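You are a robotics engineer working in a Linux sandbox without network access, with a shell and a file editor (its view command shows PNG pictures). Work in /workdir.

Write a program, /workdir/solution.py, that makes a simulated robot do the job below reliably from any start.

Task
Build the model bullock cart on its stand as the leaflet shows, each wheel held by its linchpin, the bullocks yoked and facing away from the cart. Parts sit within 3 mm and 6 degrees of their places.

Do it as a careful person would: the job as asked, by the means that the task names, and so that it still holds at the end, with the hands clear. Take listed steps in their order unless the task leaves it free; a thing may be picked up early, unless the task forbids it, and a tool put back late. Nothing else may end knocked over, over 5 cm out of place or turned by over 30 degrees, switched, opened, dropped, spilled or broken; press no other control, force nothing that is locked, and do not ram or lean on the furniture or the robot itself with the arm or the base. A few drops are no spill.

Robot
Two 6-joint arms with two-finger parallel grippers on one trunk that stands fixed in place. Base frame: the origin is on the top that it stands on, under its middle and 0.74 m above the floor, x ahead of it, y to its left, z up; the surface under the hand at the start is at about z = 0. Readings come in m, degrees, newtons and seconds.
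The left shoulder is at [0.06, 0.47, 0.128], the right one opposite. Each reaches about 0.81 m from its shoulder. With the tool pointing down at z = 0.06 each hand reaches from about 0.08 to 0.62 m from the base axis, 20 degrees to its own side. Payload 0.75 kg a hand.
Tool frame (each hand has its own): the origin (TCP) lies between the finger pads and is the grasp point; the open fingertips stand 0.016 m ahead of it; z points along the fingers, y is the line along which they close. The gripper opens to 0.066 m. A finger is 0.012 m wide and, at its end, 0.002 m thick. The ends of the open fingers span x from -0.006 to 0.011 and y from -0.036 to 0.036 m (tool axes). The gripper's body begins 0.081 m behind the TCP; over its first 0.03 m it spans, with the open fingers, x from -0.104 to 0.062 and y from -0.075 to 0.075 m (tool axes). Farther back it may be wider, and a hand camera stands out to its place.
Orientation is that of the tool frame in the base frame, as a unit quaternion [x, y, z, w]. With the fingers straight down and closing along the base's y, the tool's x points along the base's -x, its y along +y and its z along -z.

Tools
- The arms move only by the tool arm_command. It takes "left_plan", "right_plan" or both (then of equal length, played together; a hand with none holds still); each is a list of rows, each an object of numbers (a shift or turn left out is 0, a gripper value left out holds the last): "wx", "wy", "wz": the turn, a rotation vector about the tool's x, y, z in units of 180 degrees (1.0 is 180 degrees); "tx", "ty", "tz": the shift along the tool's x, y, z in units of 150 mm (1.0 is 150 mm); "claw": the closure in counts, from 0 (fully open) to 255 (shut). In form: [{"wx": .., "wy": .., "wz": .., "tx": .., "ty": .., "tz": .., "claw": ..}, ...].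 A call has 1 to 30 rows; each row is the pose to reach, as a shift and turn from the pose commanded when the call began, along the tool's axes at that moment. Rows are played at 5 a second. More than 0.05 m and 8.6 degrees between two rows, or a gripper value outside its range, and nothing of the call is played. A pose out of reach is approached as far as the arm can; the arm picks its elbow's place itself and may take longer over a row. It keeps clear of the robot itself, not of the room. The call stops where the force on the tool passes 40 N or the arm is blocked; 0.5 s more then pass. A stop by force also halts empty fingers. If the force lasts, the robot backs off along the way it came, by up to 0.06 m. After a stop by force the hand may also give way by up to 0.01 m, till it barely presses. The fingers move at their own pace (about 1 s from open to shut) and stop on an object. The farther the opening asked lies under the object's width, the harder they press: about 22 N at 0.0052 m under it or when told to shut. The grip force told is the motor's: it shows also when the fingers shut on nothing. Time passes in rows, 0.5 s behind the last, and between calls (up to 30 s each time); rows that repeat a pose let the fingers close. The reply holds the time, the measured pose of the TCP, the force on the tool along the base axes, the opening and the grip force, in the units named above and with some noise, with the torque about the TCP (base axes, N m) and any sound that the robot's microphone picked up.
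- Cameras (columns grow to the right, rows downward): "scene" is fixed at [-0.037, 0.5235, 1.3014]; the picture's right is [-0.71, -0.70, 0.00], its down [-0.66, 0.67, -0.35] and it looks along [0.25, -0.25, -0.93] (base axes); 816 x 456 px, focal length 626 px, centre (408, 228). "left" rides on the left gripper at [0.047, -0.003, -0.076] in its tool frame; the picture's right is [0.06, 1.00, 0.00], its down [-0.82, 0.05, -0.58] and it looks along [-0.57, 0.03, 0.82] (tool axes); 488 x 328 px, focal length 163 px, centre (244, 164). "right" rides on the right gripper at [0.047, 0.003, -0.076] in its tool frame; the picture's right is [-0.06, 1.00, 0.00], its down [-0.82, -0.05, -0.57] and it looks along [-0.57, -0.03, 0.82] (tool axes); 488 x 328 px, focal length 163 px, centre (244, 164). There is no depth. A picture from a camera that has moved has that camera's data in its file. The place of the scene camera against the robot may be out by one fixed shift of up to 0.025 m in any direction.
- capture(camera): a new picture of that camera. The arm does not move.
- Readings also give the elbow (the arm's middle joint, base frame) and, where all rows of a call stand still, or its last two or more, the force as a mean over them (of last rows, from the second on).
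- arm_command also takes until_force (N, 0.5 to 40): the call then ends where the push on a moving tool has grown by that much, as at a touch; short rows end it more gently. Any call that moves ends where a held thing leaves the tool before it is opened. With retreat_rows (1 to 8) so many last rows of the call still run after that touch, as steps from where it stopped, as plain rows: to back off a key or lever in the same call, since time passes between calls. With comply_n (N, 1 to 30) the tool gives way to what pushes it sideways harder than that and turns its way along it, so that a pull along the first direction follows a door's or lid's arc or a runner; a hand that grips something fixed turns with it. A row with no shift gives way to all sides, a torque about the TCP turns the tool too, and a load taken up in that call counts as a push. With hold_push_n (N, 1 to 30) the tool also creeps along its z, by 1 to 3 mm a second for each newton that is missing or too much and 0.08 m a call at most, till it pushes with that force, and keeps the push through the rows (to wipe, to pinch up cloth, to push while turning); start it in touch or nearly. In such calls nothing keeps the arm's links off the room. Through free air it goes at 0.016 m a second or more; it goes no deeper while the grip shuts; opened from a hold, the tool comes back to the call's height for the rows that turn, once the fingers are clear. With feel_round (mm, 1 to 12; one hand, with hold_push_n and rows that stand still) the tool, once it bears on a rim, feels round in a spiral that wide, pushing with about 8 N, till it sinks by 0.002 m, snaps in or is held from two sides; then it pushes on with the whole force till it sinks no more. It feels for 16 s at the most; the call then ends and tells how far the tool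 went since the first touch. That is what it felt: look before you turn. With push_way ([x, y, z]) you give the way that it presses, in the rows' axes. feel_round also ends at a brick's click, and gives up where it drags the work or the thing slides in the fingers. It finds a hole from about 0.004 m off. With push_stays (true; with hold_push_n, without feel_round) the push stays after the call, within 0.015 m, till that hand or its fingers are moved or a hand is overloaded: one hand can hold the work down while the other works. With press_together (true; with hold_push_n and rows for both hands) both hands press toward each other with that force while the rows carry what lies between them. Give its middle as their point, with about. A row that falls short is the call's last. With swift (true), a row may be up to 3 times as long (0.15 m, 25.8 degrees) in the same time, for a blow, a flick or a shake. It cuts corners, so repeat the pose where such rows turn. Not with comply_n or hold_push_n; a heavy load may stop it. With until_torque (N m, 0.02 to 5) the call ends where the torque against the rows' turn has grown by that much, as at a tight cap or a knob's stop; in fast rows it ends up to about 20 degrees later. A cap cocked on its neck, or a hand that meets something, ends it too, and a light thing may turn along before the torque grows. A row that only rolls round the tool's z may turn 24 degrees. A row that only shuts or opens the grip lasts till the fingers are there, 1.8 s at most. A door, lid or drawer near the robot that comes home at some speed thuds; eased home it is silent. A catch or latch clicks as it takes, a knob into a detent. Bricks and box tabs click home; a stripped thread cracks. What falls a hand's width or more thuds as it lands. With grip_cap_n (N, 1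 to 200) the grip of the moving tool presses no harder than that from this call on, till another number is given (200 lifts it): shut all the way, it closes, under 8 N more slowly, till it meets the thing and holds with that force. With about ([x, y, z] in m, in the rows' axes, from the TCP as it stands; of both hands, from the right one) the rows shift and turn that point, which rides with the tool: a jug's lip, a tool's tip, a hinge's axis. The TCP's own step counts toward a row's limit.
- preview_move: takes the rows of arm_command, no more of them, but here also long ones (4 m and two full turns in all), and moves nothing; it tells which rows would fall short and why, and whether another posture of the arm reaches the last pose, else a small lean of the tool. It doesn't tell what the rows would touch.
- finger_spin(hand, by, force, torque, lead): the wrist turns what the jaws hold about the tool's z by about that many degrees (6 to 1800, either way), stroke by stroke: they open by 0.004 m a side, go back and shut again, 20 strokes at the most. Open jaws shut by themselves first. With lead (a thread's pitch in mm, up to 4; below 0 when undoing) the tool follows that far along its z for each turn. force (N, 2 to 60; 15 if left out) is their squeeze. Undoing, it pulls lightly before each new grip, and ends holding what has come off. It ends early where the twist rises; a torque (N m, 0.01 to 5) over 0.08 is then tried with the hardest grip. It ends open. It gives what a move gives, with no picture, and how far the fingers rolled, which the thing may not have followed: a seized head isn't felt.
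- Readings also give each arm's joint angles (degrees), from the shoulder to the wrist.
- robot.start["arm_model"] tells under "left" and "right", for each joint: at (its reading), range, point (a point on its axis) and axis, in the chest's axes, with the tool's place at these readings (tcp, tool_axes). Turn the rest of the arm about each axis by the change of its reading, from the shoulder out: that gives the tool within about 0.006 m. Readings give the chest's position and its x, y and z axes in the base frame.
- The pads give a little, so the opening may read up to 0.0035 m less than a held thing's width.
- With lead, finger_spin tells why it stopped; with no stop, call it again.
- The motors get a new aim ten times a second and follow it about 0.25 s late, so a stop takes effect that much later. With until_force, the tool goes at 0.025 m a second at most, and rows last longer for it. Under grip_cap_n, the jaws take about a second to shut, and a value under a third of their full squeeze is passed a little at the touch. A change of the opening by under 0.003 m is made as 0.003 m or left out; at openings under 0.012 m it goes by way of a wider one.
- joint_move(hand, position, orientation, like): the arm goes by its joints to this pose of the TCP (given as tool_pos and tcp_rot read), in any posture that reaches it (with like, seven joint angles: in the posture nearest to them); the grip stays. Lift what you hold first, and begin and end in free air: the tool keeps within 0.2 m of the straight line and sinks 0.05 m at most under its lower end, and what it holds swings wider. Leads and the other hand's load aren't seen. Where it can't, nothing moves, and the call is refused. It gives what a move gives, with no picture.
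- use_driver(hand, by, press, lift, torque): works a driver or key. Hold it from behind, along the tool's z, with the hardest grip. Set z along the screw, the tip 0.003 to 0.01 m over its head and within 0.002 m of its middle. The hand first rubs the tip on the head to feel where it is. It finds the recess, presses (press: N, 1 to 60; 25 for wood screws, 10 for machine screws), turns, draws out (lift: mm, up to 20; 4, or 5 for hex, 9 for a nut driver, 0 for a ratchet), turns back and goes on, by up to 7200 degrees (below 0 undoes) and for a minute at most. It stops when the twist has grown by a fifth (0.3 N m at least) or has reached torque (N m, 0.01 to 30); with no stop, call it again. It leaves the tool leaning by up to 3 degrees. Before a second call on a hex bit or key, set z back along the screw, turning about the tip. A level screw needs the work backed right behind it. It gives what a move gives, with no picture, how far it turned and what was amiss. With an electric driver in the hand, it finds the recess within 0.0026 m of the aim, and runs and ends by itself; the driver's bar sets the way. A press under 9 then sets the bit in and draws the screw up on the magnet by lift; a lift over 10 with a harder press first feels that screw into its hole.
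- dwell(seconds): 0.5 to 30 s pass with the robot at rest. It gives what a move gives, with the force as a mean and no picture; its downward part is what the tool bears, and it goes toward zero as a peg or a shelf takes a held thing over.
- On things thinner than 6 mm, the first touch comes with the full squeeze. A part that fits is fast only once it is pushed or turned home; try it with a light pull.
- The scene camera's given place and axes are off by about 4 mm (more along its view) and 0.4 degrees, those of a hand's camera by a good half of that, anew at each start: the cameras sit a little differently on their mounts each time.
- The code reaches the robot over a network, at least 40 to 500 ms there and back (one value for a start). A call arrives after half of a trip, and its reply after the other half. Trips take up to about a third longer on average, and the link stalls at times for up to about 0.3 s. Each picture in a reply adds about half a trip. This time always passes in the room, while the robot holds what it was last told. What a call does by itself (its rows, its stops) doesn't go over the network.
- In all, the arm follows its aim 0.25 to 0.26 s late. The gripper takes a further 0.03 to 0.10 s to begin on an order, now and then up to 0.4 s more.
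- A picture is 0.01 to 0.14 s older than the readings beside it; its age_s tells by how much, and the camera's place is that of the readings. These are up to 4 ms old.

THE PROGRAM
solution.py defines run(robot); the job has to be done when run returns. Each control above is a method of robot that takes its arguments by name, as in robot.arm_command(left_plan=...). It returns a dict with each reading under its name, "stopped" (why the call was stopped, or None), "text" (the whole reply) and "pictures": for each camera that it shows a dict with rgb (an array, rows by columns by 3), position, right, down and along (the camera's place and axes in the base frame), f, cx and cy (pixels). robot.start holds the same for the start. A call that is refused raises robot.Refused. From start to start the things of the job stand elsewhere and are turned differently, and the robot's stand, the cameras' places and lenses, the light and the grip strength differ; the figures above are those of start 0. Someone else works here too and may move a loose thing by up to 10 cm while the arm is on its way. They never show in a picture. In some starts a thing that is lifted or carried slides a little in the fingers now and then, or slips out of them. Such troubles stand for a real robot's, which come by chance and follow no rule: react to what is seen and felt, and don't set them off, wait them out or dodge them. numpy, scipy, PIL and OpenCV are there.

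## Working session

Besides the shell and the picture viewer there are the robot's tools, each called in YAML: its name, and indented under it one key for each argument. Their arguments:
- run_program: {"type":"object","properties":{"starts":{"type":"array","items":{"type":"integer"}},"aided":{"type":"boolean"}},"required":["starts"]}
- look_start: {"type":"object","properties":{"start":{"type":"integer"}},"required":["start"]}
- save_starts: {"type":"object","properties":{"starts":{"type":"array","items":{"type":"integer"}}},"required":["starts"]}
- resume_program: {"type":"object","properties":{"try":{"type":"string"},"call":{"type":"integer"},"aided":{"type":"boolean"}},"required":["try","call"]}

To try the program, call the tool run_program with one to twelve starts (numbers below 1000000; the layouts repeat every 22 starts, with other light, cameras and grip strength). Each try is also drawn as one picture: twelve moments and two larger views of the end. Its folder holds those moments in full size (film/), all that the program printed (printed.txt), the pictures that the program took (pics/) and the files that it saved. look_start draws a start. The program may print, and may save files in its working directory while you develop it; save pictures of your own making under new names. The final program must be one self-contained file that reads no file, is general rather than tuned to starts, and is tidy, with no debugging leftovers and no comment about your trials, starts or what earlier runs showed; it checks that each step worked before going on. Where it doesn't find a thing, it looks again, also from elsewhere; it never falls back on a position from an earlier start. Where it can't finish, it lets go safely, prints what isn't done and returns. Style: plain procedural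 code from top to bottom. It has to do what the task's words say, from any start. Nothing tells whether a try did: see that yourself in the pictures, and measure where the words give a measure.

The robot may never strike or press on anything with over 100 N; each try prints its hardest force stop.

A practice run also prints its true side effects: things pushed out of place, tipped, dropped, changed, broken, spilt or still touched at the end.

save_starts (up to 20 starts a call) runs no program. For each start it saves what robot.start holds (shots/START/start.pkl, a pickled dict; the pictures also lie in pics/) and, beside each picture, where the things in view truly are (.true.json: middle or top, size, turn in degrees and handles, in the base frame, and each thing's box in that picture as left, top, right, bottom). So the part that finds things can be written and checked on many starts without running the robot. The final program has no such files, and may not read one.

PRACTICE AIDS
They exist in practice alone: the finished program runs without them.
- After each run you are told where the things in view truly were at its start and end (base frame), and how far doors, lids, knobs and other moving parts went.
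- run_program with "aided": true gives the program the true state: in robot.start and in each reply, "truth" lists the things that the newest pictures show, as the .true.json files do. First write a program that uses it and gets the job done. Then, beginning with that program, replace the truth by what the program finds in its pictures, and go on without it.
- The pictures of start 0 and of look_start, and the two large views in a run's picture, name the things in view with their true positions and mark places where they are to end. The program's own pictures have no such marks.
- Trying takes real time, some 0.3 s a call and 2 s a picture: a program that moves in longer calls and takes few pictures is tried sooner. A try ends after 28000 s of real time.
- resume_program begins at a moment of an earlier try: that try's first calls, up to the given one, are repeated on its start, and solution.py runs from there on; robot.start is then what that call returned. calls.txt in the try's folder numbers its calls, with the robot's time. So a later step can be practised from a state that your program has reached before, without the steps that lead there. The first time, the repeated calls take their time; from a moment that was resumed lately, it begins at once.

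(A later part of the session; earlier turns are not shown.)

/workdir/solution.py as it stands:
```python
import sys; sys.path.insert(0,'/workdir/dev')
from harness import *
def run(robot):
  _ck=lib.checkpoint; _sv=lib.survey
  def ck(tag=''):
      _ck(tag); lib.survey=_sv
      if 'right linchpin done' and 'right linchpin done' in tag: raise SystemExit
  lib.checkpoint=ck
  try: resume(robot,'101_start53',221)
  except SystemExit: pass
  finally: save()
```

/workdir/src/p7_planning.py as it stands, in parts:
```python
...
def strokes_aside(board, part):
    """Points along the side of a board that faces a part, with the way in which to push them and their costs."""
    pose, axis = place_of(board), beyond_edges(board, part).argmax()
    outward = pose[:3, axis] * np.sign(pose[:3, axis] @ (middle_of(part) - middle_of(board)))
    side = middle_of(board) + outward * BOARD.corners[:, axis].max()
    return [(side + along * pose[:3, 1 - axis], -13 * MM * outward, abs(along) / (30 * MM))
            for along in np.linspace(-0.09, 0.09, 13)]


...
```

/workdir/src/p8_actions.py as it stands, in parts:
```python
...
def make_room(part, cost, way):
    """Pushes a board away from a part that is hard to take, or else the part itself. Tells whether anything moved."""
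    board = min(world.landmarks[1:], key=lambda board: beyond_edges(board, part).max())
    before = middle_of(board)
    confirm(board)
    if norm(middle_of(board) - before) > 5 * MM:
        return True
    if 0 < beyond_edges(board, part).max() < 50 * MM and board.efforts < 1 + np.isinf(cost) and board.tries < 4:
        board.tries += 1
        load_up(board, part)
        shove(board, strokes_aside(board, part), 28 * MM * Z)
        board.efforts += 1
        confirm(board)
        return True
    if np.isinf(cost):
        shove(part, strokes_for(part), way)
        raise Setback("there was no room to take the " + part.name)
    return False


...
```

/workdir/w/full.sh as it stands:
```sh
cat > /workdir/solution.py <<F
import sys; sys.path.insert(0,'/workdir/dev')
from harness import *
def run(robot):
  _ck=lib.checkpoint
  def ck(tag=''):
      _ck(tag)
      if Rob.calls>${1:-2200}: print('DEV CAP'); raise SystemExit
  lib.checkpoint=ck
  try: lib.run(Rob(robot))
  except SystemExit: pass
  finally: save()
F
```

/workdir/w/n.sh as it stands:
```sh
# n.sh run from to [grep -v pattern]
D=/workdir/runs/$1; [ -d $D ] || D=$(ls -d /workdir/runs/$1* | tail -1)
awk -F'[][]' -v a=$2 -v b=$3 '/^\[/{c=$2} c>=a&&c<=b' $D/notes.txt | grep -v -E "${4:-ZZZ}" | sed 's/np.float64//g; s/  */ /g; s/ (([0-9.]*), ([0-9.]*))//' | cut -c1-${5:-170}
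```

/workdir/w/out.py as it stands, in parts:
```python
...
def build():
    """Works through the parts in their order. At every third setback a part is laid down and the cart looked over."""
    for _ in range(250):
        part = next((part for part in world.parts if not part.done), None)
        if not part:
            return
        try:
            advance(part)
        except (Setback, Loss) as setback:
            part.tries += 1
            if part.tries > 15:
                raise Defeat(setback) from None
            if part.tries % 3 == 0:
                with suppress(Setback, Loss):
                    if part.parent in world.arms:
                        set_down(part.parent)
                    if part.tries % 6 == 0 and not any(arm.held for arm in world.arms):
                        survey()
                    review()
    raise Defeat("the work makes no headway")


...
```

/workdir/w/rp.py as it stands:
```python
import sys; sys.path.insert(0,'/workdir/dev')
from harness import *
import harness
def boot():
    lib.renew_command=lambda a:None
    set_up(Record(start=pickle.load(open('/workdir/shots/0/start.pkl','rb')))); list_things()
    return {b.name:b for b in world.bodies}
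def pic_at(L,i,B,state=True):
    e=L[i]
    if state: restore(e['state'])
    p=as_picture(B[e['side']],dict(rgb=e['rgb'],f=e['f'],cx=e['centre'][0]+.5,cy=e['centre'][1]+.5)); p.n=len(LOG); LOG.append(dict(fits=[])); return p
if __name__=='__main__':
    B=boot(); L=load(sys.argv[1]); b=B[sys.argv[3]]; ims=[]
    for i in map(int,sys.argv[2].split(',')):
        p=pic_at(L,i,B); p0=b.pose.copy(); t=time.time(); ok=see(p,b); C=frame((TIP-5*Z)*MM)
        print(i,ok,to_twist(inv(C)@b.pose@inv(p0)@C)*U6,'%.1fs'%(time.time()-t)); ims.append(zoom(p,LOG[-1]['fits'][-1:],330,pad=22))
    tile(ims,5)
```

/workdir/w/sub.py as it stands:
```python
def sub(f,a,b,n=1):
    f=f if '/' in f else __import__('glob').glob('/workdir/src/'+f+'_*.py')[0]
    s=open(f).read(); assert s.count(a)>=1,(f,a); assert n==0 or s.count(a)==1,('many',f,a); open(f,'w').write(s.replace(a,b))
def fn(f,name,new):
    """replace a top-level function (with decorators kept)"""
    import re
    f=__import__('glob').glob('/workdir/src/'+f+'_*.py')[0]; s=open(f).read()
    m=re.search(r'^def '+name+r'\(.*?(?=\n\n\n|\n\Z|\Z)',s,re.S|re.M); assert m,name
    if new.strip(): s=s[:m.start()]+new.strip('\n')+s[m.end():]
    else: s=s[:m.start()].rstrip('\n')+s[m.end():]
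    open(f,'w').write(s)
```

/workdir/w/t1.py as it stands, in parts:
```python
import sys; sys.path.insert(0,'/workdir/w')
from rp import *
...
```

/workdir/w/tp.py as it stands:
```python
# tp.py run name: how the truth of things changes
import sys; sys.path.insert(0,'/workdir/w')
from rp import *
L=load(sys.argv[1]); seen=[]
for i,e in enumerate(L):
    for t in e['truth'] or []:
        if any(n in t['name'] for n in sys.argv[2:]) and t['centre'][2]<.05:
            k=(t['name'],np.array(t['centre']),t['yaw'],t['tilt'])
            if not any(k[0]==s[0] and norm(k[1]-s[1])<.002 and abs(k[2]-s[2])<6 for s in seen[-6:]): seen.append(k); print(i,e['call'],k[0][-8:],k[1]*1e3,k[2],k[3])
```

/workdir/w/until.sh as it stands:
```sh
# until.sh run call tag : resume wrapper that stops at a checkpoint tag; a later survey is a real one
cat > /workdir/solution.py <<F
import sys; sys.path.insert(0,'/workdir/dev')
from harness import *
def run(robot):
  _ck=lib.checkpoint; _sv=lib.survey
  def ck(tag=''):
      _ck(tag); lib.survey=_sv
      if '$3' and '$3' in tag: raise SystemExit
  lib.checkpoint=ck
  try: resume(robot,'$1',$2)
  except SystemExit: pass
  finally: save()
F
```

```bash
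cd /workdir && sh w/n.sh 103_start53 221 402 "views|fit |try |aim |entered|shown" 170 | head -90
```

```text
[221] CHECKPOINT 221 survey real 2
[223] pic0 l right linchpin n67 s0.79 m0.68 e1.9 x0 
[228] shove second board 0.30 [15.5 -0.13 -0.01] [202.93 444.93 6.18] [-0.15 0.01 -0.99] 78
[232] settle 0 0.77 [-0.12 -0.08 0.04 -0.12 0.06 -0.4 ] [-0. 1. 1. 0. -1. 0.]
[234] settle 0 0.46 [-0.2 -0.2 0.04 0.05 0.07 0.23] [-1. 1. 1. 0. -1. 1.]
[235] at grip [-0.35 -0.19 -0.33 -0.07 0.07 0.47]
[238] shoved [365.5 446.4 6.7] tip gap 0 F [ 0 -1 -8] pin [185 470 6] t90 B [353 450 7] -90
[240] CHECKPOINT 240 right linchpin real 47
[242] pic7 l right linchpin n75 s0.85 m0.79 e2.9 x1 
[252] plan right linchpin left w 5.50 [ 0.07 -0.85 0.52] 8 19.11 2 [-0.36 0.35 -0.86]
[258] pic9 l right linchpin n65 s0.77 m0.69 e1.8 x0 
[259] settle 0 0.64 [-0.01 -0.05 0.1 -0.03 -0.28 -0.02] [-1. 1. 1. 1. -1. -1.]
[260] pic10 l right linchpin n62 s0.76 m0.65 e1.4 x1 
[261] settle 0 0.84 [-0.04 -0.25 0.04 0.09 0.17 -0.01] [-1. 1. 1. 0. -1. -1.]
[262] settle 1 0.40 [ 0.19 0.2 -0.18 -0.04 0.14 0.16] [-1. 1. 1. 1. -1. -1.]
[263] pic11 l right linchpin n67 s0.72 m0.49 e0.2 x0 WIDE 
[264] settle 0 0.65 [ 0.06 0.01 -0.05 0.11 0.15 -0.16] [-1. 1. 1. 1. -1. -1.]
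[265] pic12 l right linchpin n63 s0.71 m0.53 e0.5 x1 WIDE 
[265] at grip [ 0.22 -0.48 0.08 -1.05 0.04 -1.94]
[266] gap 4.70 5.50
[268] pic13 l right linchpin n42 s0.85 m0.63 e0.6 x1 
[268] lifted [ 0.68 0.39 0.64 -0.26 0.32 -0.49] 4.70
[268] CHECKPOINT 268 right linchpin real 77
[268] held inf inf
[268] no way to seat the right linchpin
[268] CHECKPOINT 268 right linchpin real 78
[268] held inf inf
[268] no way to seat the right linchpin
[268] CHECKPOINT 268 right linchpin real 79
[268] held inf inf
[268] no way to seat the right linchpin
[276] inspected True [-0.06 0.77 0.38] 0.57
[278] inspected True [-0.21 0.93 0.07] 0.63
[280] inspected True [-0.21 1.1 0.08] 0.48
[282] inspected True [-0.72 0.52 3.03] 0.45
[282] nudge 0 0.47 [ 0. -0.34 -0.94] False
[285] lean [-0.99 0.06 -0.26] 0.60 TRUE 3 [0.374, 0.126, 0.068]
[286] review ['right linchpin', 'white bullock', 'black bullock', 'bed', 'left rail', 'right rail', 'doll', 'yoke']
[286] CHECKPOINT 286 right linchpin real 105
[286] looking for right linchpin
[286] identify right linchpin False [] 
[288] identify right linchpin False [1.98] [325.52 501.73 15.24]
[290] identify right linchpin True [2.8 1.98] [325.81 501.41 16.12]
[292] pic21 l right linchpin n90 s0.86 m0.84 e3.7 x2 
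[292] plan right linchpin left w 37.00 [-0.03 -1. -0.03] 49 10.82 2 [-0.03 0.03 -1. ]
[297] pic23 l right linchpin n87 s0.97 m0.93 e4.2 x1 
[298] settle 0 1.42 [-0.19 -0.25 0.18 -0.13 -0.09 -0.47] [-1. 1. 1. 0. -1. -1.]
[299] pic24 l right linchpin n94 s0.97 m0.87 e3.9 x1 
[300] settle 0 0.32 [-0.16 0.17 -0.12 0.24 0.09 0.07] [-1. 1. 1. 1. -1. -1.]
[301] pic25 l right linchpin n105 s0.92 m0.79 e3.5 x1 
[301] at grip [-0.19 -0.1 0.41 -0.16 0.18 0.35]
[302] gap 35.70 37.00
[304] pic26 l right linchpin n95 s0.93 m0.85 e3.8 x0 
[304] lifted [-0.12 0.06 0.31 -0.22 0.56 0.34] 35.70
[304] CHECKPOINT 304 right linchpin real 135
[304] held inf 7.90
[307] pic27 l right linchpin n87 s0.83 m0.64 e1.8 x2 
[309] pic28 r right linchpin n55 s0.83 m0.70 e1.5 x1 
[312] pic29 r right linchpin n35 s0.72 m0.52 e0.1 x0 
[313] settle 0 0.94 [-0.01 0. 0.05 -0.18 -0.02 0.21] [ 1. 1. -1. 0. -1. 1.]
[314] pic30 r right linchpin n76 s0.86 m0.60 e1.2 x0 
[315] settle 0 0.99 [ 0.03 -0.03 0.17 0.07 -0.03 -0.28] [ 1. 1. -1. -1. -1. 1.]
[316] settle 1 0.52 [-0.06 0.11 -0.18 -0.11 0.13 0.12] [ 1. 1. -1. -1. -1. 1.]
[317] pic31 r right linchpin n66 s0.73 m0.54 e0.6 x0 
[317] at grip [ 0.16 0.72 -0.23 0.62 -0.11 -0.18]
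[318] gap 4.60 5.50
[321] pic32 l right linchpin n58 s0.81 m0.60 e1.1 x0 
[322] pic33 r right linchpin n38 s0.83 m0.60 e0.5 x0 
[322] passed [ 0.08 0.24 -0.66 0.24 0.97 -1.33] 4.60
[322] CHECKPOINT 322 right linchpin real 161
[322] held inf 4.51
[326] pic34 r right linchpin n31 s0.69 m0.56 e0.3 x1 WIDE 
[326] SLID right linchpin [ 1.76 -0.24 -0.07 -0.32 -7.71 -0.98] [0.7 0.15 0.7 ]
[328] pic35 l right linchpin n52 s0.87 m0.68 e1.5 x1 WIDE 
[331] pic36 l right linchpin n38 s1.00 m0.82 e1.9 x3 
[332] settle 0 1.31 [ 0.08 -0. 0.04 0.32 0.09 -0.52] [-1. 1. -1. -1. -1. 1.]
[333] pic37 l right linchpin n36 s0.90 m0.67 e1.0 x0 
[334] settle 0 0.68 [-0.04 0.07 -0.13 -0.01 0.08 -0.03] [-1. 1. -1. -1. -1. 1.]
[335] pic38 l right linchpin n48 s0.98 m0.67 e1.2 x1 WIDE 
[336] settle 0 0.76 [ 0.05 -0. -0.03 -0.18 -0.03 0.45] [-1. 1. -1. -1. -1. 1.]
[337] settle 1 0.82 [ 0.06 0.07 0.07 -0.22 0.07 0.2 ] [-1. 1. -1. -1. -1. 1.]
[338] settle 2 0.60 [ 0.11 -0.04 0.19 -0.45 0.01 0.45] [-1. 1. -1. -1. -1. 1.]
[339] pic39 l right linchpin n48 s0.98 m0.68 e1.3 x1 
[340] settle 0 0.55 [-0.09 0.09 -0.17 0.28 -0.02 -0.18] [-1. 1. -1. -1. -1. 1.]
[341] pic40 l right linchpin n48 s0.98 m0.66 e1.2 x0 
[341] at grip [ 0.19 -0.04 0.65 0.37 -0.53 0.07]
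[342] gap 10.40 11.50
[345] pic41 r right linchpin n58 s0.82 m0.59 e0.8 x0 
[346] pic42 l right linchpin n26 s0.72 m0.54 e0.1 x0 
[346] passed [-1.24 0.17 1.08 1.02 -0.04 0.58] 10.40
```

```bash
cd /workdir && export OMP_NUM_THREADS=1; python3 - <<'E'
import sys; sys.path.insert(0,'/workdir/w')
from sub import *
sub('p7','-13 * MM * outward','-17 * MM * outward')
sub('p8','board.efforts < 1 + np.isinf(cost) and','board.efforts < 1 + (cost > AWKWARD + 4) and')
E
sh w/until.sh 101_start64 172 "right linchpin done"
```

```text
(no output)
```

resume_program:
  try: "101_start64"
  call: 172
  aided: true

```text
start 64: the program ran to its end; ended at 1026 s after 358 calls; force stops 0; side effects: none; picture: runs/104_start64/film.png
truly, at the start (base frame, m): cart stand middle [0.319, 0.184, 0.04], turned -90.0 degrees; cart wheel middle [0.405, 0.525, 0.044], turned 0.0 degrees; brass linchpin middle [0.191, 0.606, 0.006], turned -143.0 degrees; cart side rail middle [0.38, -0.121, 0.026], turned -90.0 degrees; cart wheel middle [0.405, 0.45, 0.044], turned 0.0 degrees; brass linchpin middle [0.183, 0.457, 0.006], turned -155.0 degrees; cart side rail middle [0.38, -0.176, 0.026], turned -90.0 degrees; white toy bullock middle [0.394, 0.37, 0.047], turned -90.0 degrees; black toy bullock middle [0.379, -0.061, 0.047], turned -90.0 degrees; cart bed middle [0.314, 0.004, 0.035], turned -90.0 degrees; cart yoke middle [0.23, -0.126, 0.027], turned -90.0 degrees; green peg doll middle [0.265, 0.4, 0.025], turned -90.0 degrees; cart body board middle [0.31, -0.076, 0.011], turned -90.0 degrees; green cloth middle [0.388, -0.278, 0.024], its own corners [[0.387, -0.268, 0.001], [0.304, -0.326, 0.002], [0.439, -0.246, 0.033], [0.515, -0.295, 0.001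]], 17% lying open; cart leaflet middle [0.597, 0.261, 0.133], turned -90.0 degrees; yellow plug middle [0.259, -0.392, 0.02], turned -90.0 degrees
truly, at the end (base frame, m): cart stand middle [0.258, 0.193, 0.04], turned -90.0 degrees; cart wheel middle [0.323, 0.148, 0.057], turned 0.0 degrees; brass linchpin middle [0.323, 0.253, 0.068], turned 39.0 degrees; cart side rail middle [0.38, -0.121, 0.026], turned -90.0 degrees; cart wheel middle [0.323, 0.238, 0.057], turned 0.0 degrees; brass linchpin middle [0.323, 0.133, 0.068], turned -127.0 degrees; cart side rail middle [0.38, -0.176, 0.026], turned -90.0 degrees; white toy bullock middle [0.414, 0.368, 0.047], turned -91.0 degrees; black toy bullock middle [0.379, -0.061, 0.047], turned -90.0 degrees; cart bed middle [0.314, 0.004, 0.035], turned -90.0 degrees; cart yoke middle [0.23, -0.126, 0.027], turned -90.0 degrees; green peg doll middle [0.286, 0.399, 0.025], turned -90.0 degrees; yellow plug middle [0.259, -0.434, 0.02], turned -90.0 degrees; yellow plug middle [0.259, -0.392, 0.02], turned -90.0 degrees; green plug middle [0.259, -0.476, 0.02], turned -90.0 degrees; green plug middle [0.259, -0.518, 0.02], turned -90.0 degrees
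[386] the fingers missed the right linchpin
[390] looking for right linchpin
```

```bash
cd /workdir && sh w/n.sh 104_start64 172 530 "views|fit |try |aim |entered|shown|settle|pic[0-9]|inspected|lean|caged" 170 | head -70; python3 w/tp.py 104_start64 leaflet board
```

```text
[172] CHECKPOINT 172 survey real 123
[179] shove second board 0.47 [19.26 -0.02 -0.01] [193.75 454.61 5.39] [-0.29 -0.1 -0.95] 78
[186] at grip [-0.01 0.04 0.08 -0.16 -0.01 0.29]
[189] shoved [361.8 450.9 6.2] tip gap 0 F [ 0 -1 -6] pin [183 457 6] t90 B [354 450 7] -90
[191] CHECKPOINT 191 left linchpin real 170
[195] plan left linchpin left w 37.00 [ 0.49 -0.87 -0.02] 1 17.70 2 [-0.5 -0.23 -0.84]
[200] shove second board 0.08 [19.86 -0.02 -0.01] [205.65 452.55 5.4 ] [-0.06 -0.01 -1. ] 78
[210] at grip [-0.23 0.17 -0.32 0.09 0.03 0.35]
[213] shoved [371.8 450.9 6.2] tip gap 0 F [-1 1 -8] pin [183 457 6] t90 B [366 448 7] -90
[215] CHECKPOINT 215 left linchpin real 202
[228] plan left linchpin left w 37.00 [ 0.55 -0.84 0.03] 10 13.12 2 [-0.51 -0.26 -0.82]
[238] at grip [-0.11 0.38 -0.28 0.08 0.28 0.1 ]
[239] gap 35.80 37.00
[241] lifted [-0.04 -0.17 0.49 -0.31 -0.94 -0.06] 35.80
[241] CHECKPOINT 241 left linchpin real 222
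[241] held inf 8.16
[255] at grip [-0.19 -0.27 -0.35 0.92 0.14 0.45]
[256] gap 4.60 5.50
[260] SLID left linchpin [ 0.23 0.04 1.2 -0.85 5.76 -0.2 ] [0.09 0.74 0.66]
[260] passed [ 1.42 0.32 -1.92 1.86 -5.44 0.55] 4.60
[260] CHECKPOINT 260 left linchpin real 247
[260] held inf 5.06
[285] at grip [ 0.66 -1.03 -2.36 -0.88 -10.81 -0.59]
[286] gap 10.60 11.50
[290] SLID left linchpin [ 1.32 -0.25 -3.09 -0.22 -2.66 2.28] [-0.72 -0.09 0.69]
[290] passed [-1.59 -0.06 1.25 -0.46 -8.26 -3. ] 10.60
[290] CHECKPOINT 290 left linchpin real 284
[290] held 1.59 inf
[290] seat left 1.59 [ 0.01 0.12 -0.99]
[306] CHECKPOINT 306 standoff real 307
[318] off centre 0.00
[322] released True [-0.19 1.44 7.36] 1.00
[326] nudge 0 0.50 [ 0. -0.5 -0.87] False
[341] CHECKPOINT 341 left linchpin done real 339
[363] plan right linchpin left w 11.50 [-0. -1. -0.] 53 10.57 2 [ 0.01 -0.01 -1. ]
[383] at grip [-0.25 0.61 0.44 -0.15 -0.11 -0.27]
[384] gap 0.00 11.50
[386] the fingers missed the right linchpin
[386] CHECKPOINT 386 right linchpin real 380
[390] looking for right linchpin
[390] identify right linchpin False [] 
[392] identify right linchpin False [1.15] [181.41 587.82 13.27]
[394] identify right linchpin True [1.66 1.15] [173.66 589.81 5.57]
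[436] plan right linchpin left w 37.00 [ 0.01 -1. 0.02] 76 10.31 2 [-0.01 -0. -1. ]
[444] at grip [ 0.55 0.08 -0.16 0.11 0.08 0.17]
[445] gap 35.80 37.00
[447] lifted [ 0.55 0.06 0.1 0.72 0.43 -1.47] 35.80
[447] CHECKPOINT 447 right linchpin real 419
[447] held inf 8.10
[460] at grip [ 0.05 -0.1 0.28 0.34 0.03 0.2 ]
[461] gap 4.90 5.50
[465] passed [0.15 0.05 0.87 1.12 2.71 0.17] 4.90
[465] CHECKPOINT 465 right linchpin real 442
[465] held inf 4.71
[470] SLID right linchpin [-1.35 -1.18 -1.06 0.96 -5.79 2.6 ] [ 0.71 -0.34 0.62]
[479] at grip [ 0.36 -0.43 0.31 0.7 0.19 1.07]
[480] gap 10.50 11.50
[484] passed [-0.56 -0.34 1.6 -0.18 0.88 0.62] 10.60
[484] CHECKPOINT 484 right linchpin real 464
[484] held 2.43 8.34
[484] seat left 2.43 [ 0. -0.49 -0.87]
[497] CHECKPOINT 497 standoff real 483
[514] off centre -0.00
[519] released True [-0.79 1.56 7.93] 0.57
[519] nudge 0 0.38 [ 0. 0.34 -0.94] False
[530] CHECKPOINT 530 right linchpin done real 511
[530] END real 511 cpu 107 rss 301 MB
0 174 el board [345. 450.   7.] -90.0 0
0 174 ad board [ 355. -455.    7.] -90.0 0
5 189 el board [354. 450.   7.] -90.0 0
12 213 el board [366. 448.   7.] -90.0 0
21 245 dy board [310. -76.  11.] -90.0 0
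```

```bash
cd /workdir && export OMP_NUM_THREADS=1; sh w/n.sh 104_start64 341 386 "views|fit |try " 170 | head -70; python3 w/tp.py 104_start64 linchpin | tail -5; sh w/until.sh 101_start55 212 "right linchpin done"
```

```text
[341] CHECKPOINT 341 left linchpin done real 339
[343] pic55 l right linchpin n75 s0.73 m0.64 e1.8 x1 
[363] plan right linchpin left w 11.50 [-0. -1. -0.] 53 10.57 2 [ 0.01 -0.01 -1. ]
[366] pic56 l right linchpin n66 s0.64 m0.61 e1.5 x4 
[367] settle 0 0.25 [ 0.23 -0.05 0.06 -0.26 -0.14 0.41] [-1. 1. 1. 1. -1. 0.]
[368] pic57 l second board n49 s1.00 m0.62 e0.5 x0 WIDE 
[368] pic57 l right linchpin n64 s0.59 m0.58 e1.2 x2 
[369] settle 0 0.85 [-0.34 0.04 0.03 0.21 0.04 0.43] [-1. 1. 1. 1. -1. 1.]
[370] settle 1 0.52 [-0.14 -0.05 -0.01 0.06 0.15 -0.04] [-1. 1. 1. 1. -1. 1.]
[371] pic58 l right linchpin n94 s0.80 m0.74 e3.0 x5 WIDE 
[372] settle 0 13.00 [-0.48 -1.47 -0.95 -0.21 -0.15 -0.51] [-1. 1. 1. 0. -1. 1.]
[373] settle 1 3.29 [ 0.06 0.43 0.06 0.12 0.43 -0.29] [-1. 1. 1. 1. -1. 1.]
[374] settle 2 3.37 [-0. 0.21 0.33 -0.11 0.02 0.58] [-0. 1. 1. 1. -1. 1.]
[375] settle 3 2.46 [-0.1 0.41 0.04 0.18 0.23 -0.4 ] [-0. 1. 1. 0. -1. 1.]
[376] settle 4 2.77 [-0.09 0.22 0.25 0.25 0. -0.17] [-1. 1. 1. 1. -1. 1.]
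[377] pic59 l second board n27 s0.81 m0.54 e-0.1 x0 WIDE 
[377] pic59 l right linchpin n59 s0.52 m0.20 e-2.5 x1 WIDE REJECT
[378] settle 0 1.54 [ 0.2 0.27 -0.07 -0.08 0.36 0.59] [-1. 1. 1. 1. -1. 1.]
[379] settle 1 1.03 [-0.01 0.18 0.03 0.17 0.02 -0.05] [-1. 1. 1. 0. -1. 1.]
[380] settle 2 1.24 [ 0.06 0.22 0.17 -0.13 -0.31 0.51] [-0. 1. 1. 1. -1. 1.]
[381] settle 3 1.06 [ 0.21 0.21 -0.04 -0.02 0.16 0.31] [-0. 1. 1. 1. -1. 1.]
[382] settle 4 0.76 [-0.04 0.06 0.06 0.2 -0.01 -0.46] [-1. 1. 1. 0. -1. 1.]
[383] pic60 l right linchpin n65 s0.56 m0.19 e-2.7 x0 WIDE REJECT
[383] at grip [-0.25 0.61 0.44 -0.15 -0.11 -0.27]
[384] gap 0.00 11.50
[386] the fingers missed the right linchpin
[386] CHECKPOINT 386 right linchpin real 380
0 174 linchpin [183. 457.   6.] -155.0 90
19 241 linchpin [197. 454.  34.] -154.0 90
58 371 linchpin [194. 608.   6.] -142.0 90
59 377 linchpin [171. 589.   6.] 38.0 90
69 447 linchpin [170. 589.  34.] 38.0 90
```

resume_program:
  try: "101_start55"
  call: 212
  aided: true

```text
start 55: the program ran to its end; ended at 826 s after 197 calls; force stops 0; side effects: none; picture: runs/105_start55/film.png
truly, at the start (base frame, m): cart stand middle [0.327, 0.206, 0.04], turned -84.0 degrees; cart wheel middle [0.405, 0.525, 0.044], turned 0.0 degrees; brass linchpin middle [0.194, 0.584, 0.006], turned -178.0 degrees; cart side rail middle [0.414, -0.115, 0.026], turned -87.0 degrees; cart wheel middle [0.405, 0.45, 0.044], turned 0.0 degrees; brass linchpin middle [0.191, 0.428, 0.006], turned -141.0 degrees; cart side rail middle [0.416, -0.17, 0.026], turned -87.0 degrees; white toy bullock middle [0.394, 0.37, 0.047], turned -90.0 degrees; black toy bullock middle [0.411, -0.055, 0.047], turned -87.0 degrees; cart bed middle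 [0.343, 0.007, 0.035], turned -87.0 degrees; cart yoke middle [0.264, -0.127, 0.027], turned -87.0 degrees; green peg doll middle [0.265, 0.4, 0.025], turned -90.0 degrees; cart body board middle [0.342, -0.074, 0.011], turned -87.0 degrees; cart leaflet middle [0.605, 0.2, 0.133], turned -90.0 degrees; green cloth middle [0.388, -0.278, 0.024], its own corners [[0.388, -0.267, 0.001], [0.304, -0.326, 0.002], [0.439, -0.246, 0.033], [0.515, -0.295, 0.001]], 17% lying open; cart wheel board middle [0.345, 0.45, 0.007], turned -90.0 degrees
truly, at the end (base frame, m): cart stand middle [0.33, 0.201, 0.04], turned -86.0 degrees; cart wheel middle [0.392, 0.25, 0.057], turned -176.0 degrees; brass linchpin middle [0.399, 0.147, 0.068], turned 138.0 degrees; cart side rail middle [0.414, -0.115, 0.026], turned -87.0 degrees; cart wheel middle [0.398, 0.162, 0.057], turned 4.0 degrees; brass linchpin middle [0.391, 0.265, 0.068], turned -54.0 degrees; cart side rail middle [0.416, -0.17, 0.026], turned -87.0 degrees; white toy bullock middle [0.405, 0.37, 0.047], turned -90.0 degrees; black toy bullock middle [0.411, -0.055, 0.047], turned -87.0 degrees; cart bed middle [0.343, 0.007, 0.035], turned -87.0 degrees; cart yoke middle [0.264, -0.127, 0.027], turned -87.0 degrees; green peg doll middle [0.275, 0.4, 0.025], turned -90.0 degrees; yellow plug middle [0.259, -0.434, 0.02], turned -90.0 degrees; yellow plug middle [0.259, -0.392, 0.02], turned -90.0 degrees; green plug middle [0.259, -0.476, 0.02], turned -90.0 degrees; green plug middle [0.259, -0.518, 0.02], turned -90.0 degrees
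[274] something is in the way of the right hand
[274] no way to seat the right linchpin
[274] no way to seat the right linchpin
[294] looking for right linchpin
```

```bash
cd /workdir && export OMP_NUM_THREADS=1; sh w/n.sh 105_start55 212 330 "views|fit |try |inspected|lean|caged" 170 | head -90
```

```text
[212] CHECKPOINT 212 survey real 151
[214] pic0 l right linchpin n72 s0.85 m0.70 e2.0 x2 
[219] shove second board 0.18 [19.91 -0.1 0.01] [201.12 448.18 5.84] [-0.17 0.09 -0.98] 77
[223] settle 0 0.84 [-0.18 -0.43 0.26 0.07 -0.07 -0.35] [-0. 1. 1. 0. -1. -1.]
[224] pic3 l second board n148 s0.97 m0.88 e4.6 x0 WIDE 
[225] settle 0 0.93 [-0.21 0.01 -0.04 -0.1 -0.04 0.26] [-1. 1. 1. 1. -1. -1.]
[226] settle 1 0.95 [ 0.03 0.1 -0.31 -0.13 0.44 0.53] [-1. 1. 1. 1. -1. -1.]
[227] settle 2 0.61 [-0.04 -0.12 0.14 0.07 -0.05 -0.18] [-0. 1. 1. 1. -1. -1.]
[228] at grip [ 0.15 -0.28 0.17 -0.09 0.04 -0.09]
[231] shoved [369.8 448.6 7.1] tip gap 0 F [ 0 2 -7] pin [191 428 6] t90 B [355 450 7] -90
[233] CHECKPOINT 233 right linchpin real 196
[235] pic7 l right linchpin n76 s0.85 m0.69 e2.0 x1 WIDE 
[247] plan right linchpin left w 11.50 [ 0.28 -0.94 0.19] 23 14.14 2 [-0.33 -0.05 -0.94]
[252] pic9 l right linchpin n74 s0.81 m0.75 e2.7 x1 
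[253] settle 0 1.04 [-0.32 0.03 -0.15 -0.02 0.3 -0.3 ] [ 1. 1. 1. 1. -1. 1.]
[254] pic10 l right linchpin n75 s0.76 m0.65 e1.8 x1 
[255] settle 0 0.68 [ 0.25 -0.45 0.11 -0.12 -0.02 0.17] [ 1. 1. 1. -1. -1. 1.]
[256] pic11 l right linchpin n76 s0.71 m0.55 e0.9 x1 
[256] at grip [ 0.31 -0.06 -0.75 0.02 -0.47 -0.13]
[257] gap 10.60 11.50
[259] pic12 l right linchpin n37 s0.68 m0.48 e-0.1 x1 
[259] lifted [-0.26 0.34 -0.24 -0.14 1.11 -0.02] 10.60
[259] CHECKPOINT 259 right linchpin real 220
[259] held inf 7.92
[261] pic13 l right linchpin n38 s0.74 m0.49 e-0.0 x0 
[263] pic14 r right linchpin n62 s0.81 m0.63 e1.3 x8 WIDE 
[266] pic15 r right linchpin n66 s0.81 m0.54 e0.6 x2 
[267] settle 0 1.78 [-0.13 0.05 -0.03 -0.21 0.43 0.11] [ 1. 1. -1. 1. -1. 1.]
[268] settle 1 0.61 [-0.02 0.12 -0.12 0.18 -0.02 -0.09] [ 1. 1. -1. 1. -1. 1.]
[269] pic16 r right linchpin n70 s0.81 m0.50 e0.3 x2 
[270] settle 0 3.04 [ 0.42 -0.16 0.52 0.48 -0.96 -0.69] [ 1. 1. -1. -1. -1. 1.]
[271] settle 1 0.92 [ 0.05 -0.25 0.29 -0.28 -0.12 0.05] [ 1. 1. -1. -1. -1. 1.]
[272] settle 2 0.85 [-0.04 -0.05 0.02 0.18 -0.02 -0.24] [ 1. 1. -1. -1. -1. 1.]
[273] settle 3 5.03 [-0.39 -0.28 -0.07 -0.3 0. 0.38] [ 1. 1. -1. -1. -1. 1.]
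[274] something is in the way of the right hand
[274] CHECKPOINT 274 right linchpin real 242
[274] held inf inf
[274] no way to seat the right linchpin
[274] CHECKPOINT 274 right linchpin real 242
[274] held inf inf
[274] no way to seat the right linchpin
[288] pic19 l second board n127 s0.92 m0.74 e2.9 x0 WIDE 
[290] nudge 0 0.39 [ 0. -0.34 -0.94] False
[294] review ['right linchpin', 'white bullock', 'black bullock', 'bed', 'left rail', 'right rail', 'doll', 'yoke']
[294] CHECKPOINT 294 right linchpin real 266
[294] looking for right linchpin
[294] identify right linchpin False [] 
[296] identify right linchpin False [1.76] [319.37 513.04 16.86]
[298] identify right linchpin True [3.1 2.11] [320. 512.43 19.1 ]
[300] pic24 l right linchpin n99 s0.95 m0.86 e3.9 x1 
[302] plan right linchpin left w 11.50 [-0. -0.94 -0.34] 90 8.20 1 [ 0.34 0.11 -0.93]
[306] pic25 l right linchpin n79 s0.90 m0.68 e2.0 x1 
[307] settle 0 1.82 [-0.16 -0.15 -0.1 -0.53 0.13 0.43] [-0. 1. 1. 1. -1. -1.]
[308] settle 1 1.11 [ 0.28 -0.19 0.12 -0.09 -0.04 0.41] [-1. 1. 1. 1. -1. -1.]
[309] pic26 l right linchpin n86 s0.83 m0.66 e1.9 x0 
[310] settle 0 1.07 [-0.35 -0.03 -0.33 0.6 0.63 -0.92] [-1. 1. 1. 1. -1. -1.]
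[311] settle 1 1.45 [-0.18 -0.33 -0.1 -0.23 0.36 0.14] [-1. 1. 1. 1. -1. -1.]
[312] settle 2 1.44 [ 0.16 0.09 -0.43 -0.47 0.47 0.58] [-1. 1. 1. 1. -1. -1.]
[313] settle 3 1.82 [ 0.27 -0.39 -0.24 -0.59 0.5 0.91] [-1. 1. 1. 1. -1. -1.]
[314] settle 4 1.86 [-0.22 -0.6 -0.07 0.44 0.67 -0.41] [-1. 1. 1. 1. -1. -1.]
[315] pic27 l right linchpin n113 s0.92 m0.67 e2.4 x1 
[316] settle 0 1.98 [ 0.01 -0.64 -0.01 -0.67 0.65 0.61] [-0. 1. 1. 1. -1. -1.]
[317] settle 1 2.13 [ 0.14 -0.57 -0.03 -0.42 0.83 0.77] [-0. 1. 1. 1. -1. -1.]
[318] settle 2 2.43 [ 0.36 -0.43 -0.1 -0.44 0.88 0.56] [-1. 1. 1. 1. -1. -1.]
[319] settle 3 3.33 [ 0.02 -0.8 0.11 -0.19 1.07 0.48] [-1. 1. 1. 1. -1. -1.]
[320] settle 4 3.06 [ 0.02 -0.86 -0.15 -0.59 1.37 0.98] [-0. 1. 1. 1. -1. -1.]
[321] pic28 l right linchpin n110 s0.89 m0.68 e2.4 x1 
[322] settle 0 2.24 [-0.09 -0.49 -0.08 0.11 1. 0.23] [-0. 1. 1. 1. -1. -1.]
[323] settle 1 2.82 [ 0.03 -0.73 -0.02 0.05 1.05 0.29] [-1. 1. 1. 1. -1. -1.]
[324] settle 2 2.36 [ 0.01 -0.61 -0.17 -0.78 1.12 1.19] [-0. 1. 1. 1. -1. -1.]
[325] settle 3 2.93 [ 0.03 -0.65 0.11 0.19 0.88 -0.08] [-0. 1. 1. 1. -1. -1.]
[326] settle 4 2.68 [ 0.17 -0.67 -0.04 -0.75 1.06 0.97] [-0. 1. 1. 1. -1. -1.]
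[327] pic29 l right linchpin n113 s0.93 m0.71 e2.8 x0 
[327] at grip [-1.43 -0.9 -2.46 0.01 -0.4 0.12]
[328] gap 10.60 11.50
[330] pic30 l right linchpin n79 s0.75 m0.72 e2.5 x11 
[330] SLID right linchpin [-2.39 -1.4 -0.64 1.66 -2.33 -1.59] [-0.34 0.01 0.94]
[330] lifted [-1.75 -1.28 -2.78 -1.29 1.45 2.02] 10.60
[330] CHECKPOINT 330 right linchpin real 309
[330] held 3.30 7.68
[330] seat left 3.30 [-0.6 -0.71 -0.37]
```

```bash
cd /workdir && export OMP_NUM_THREADS=1; python3 - <<'E'
import sys; sys.path.insert(0,'/workdir/w')
from sub import *
sub('p9','part.tries > 15','part.tries > 23')
sub('p9','range(250)','range(400)')
E
python3 w/build.py w/out.py; awk 'length>120' w/out.py | head; wc -l w/out.py; sh w/full.sh 2400; cp -r src w/src_c14
```

```text
unused []
2568 lines
2567 w/out.py
```

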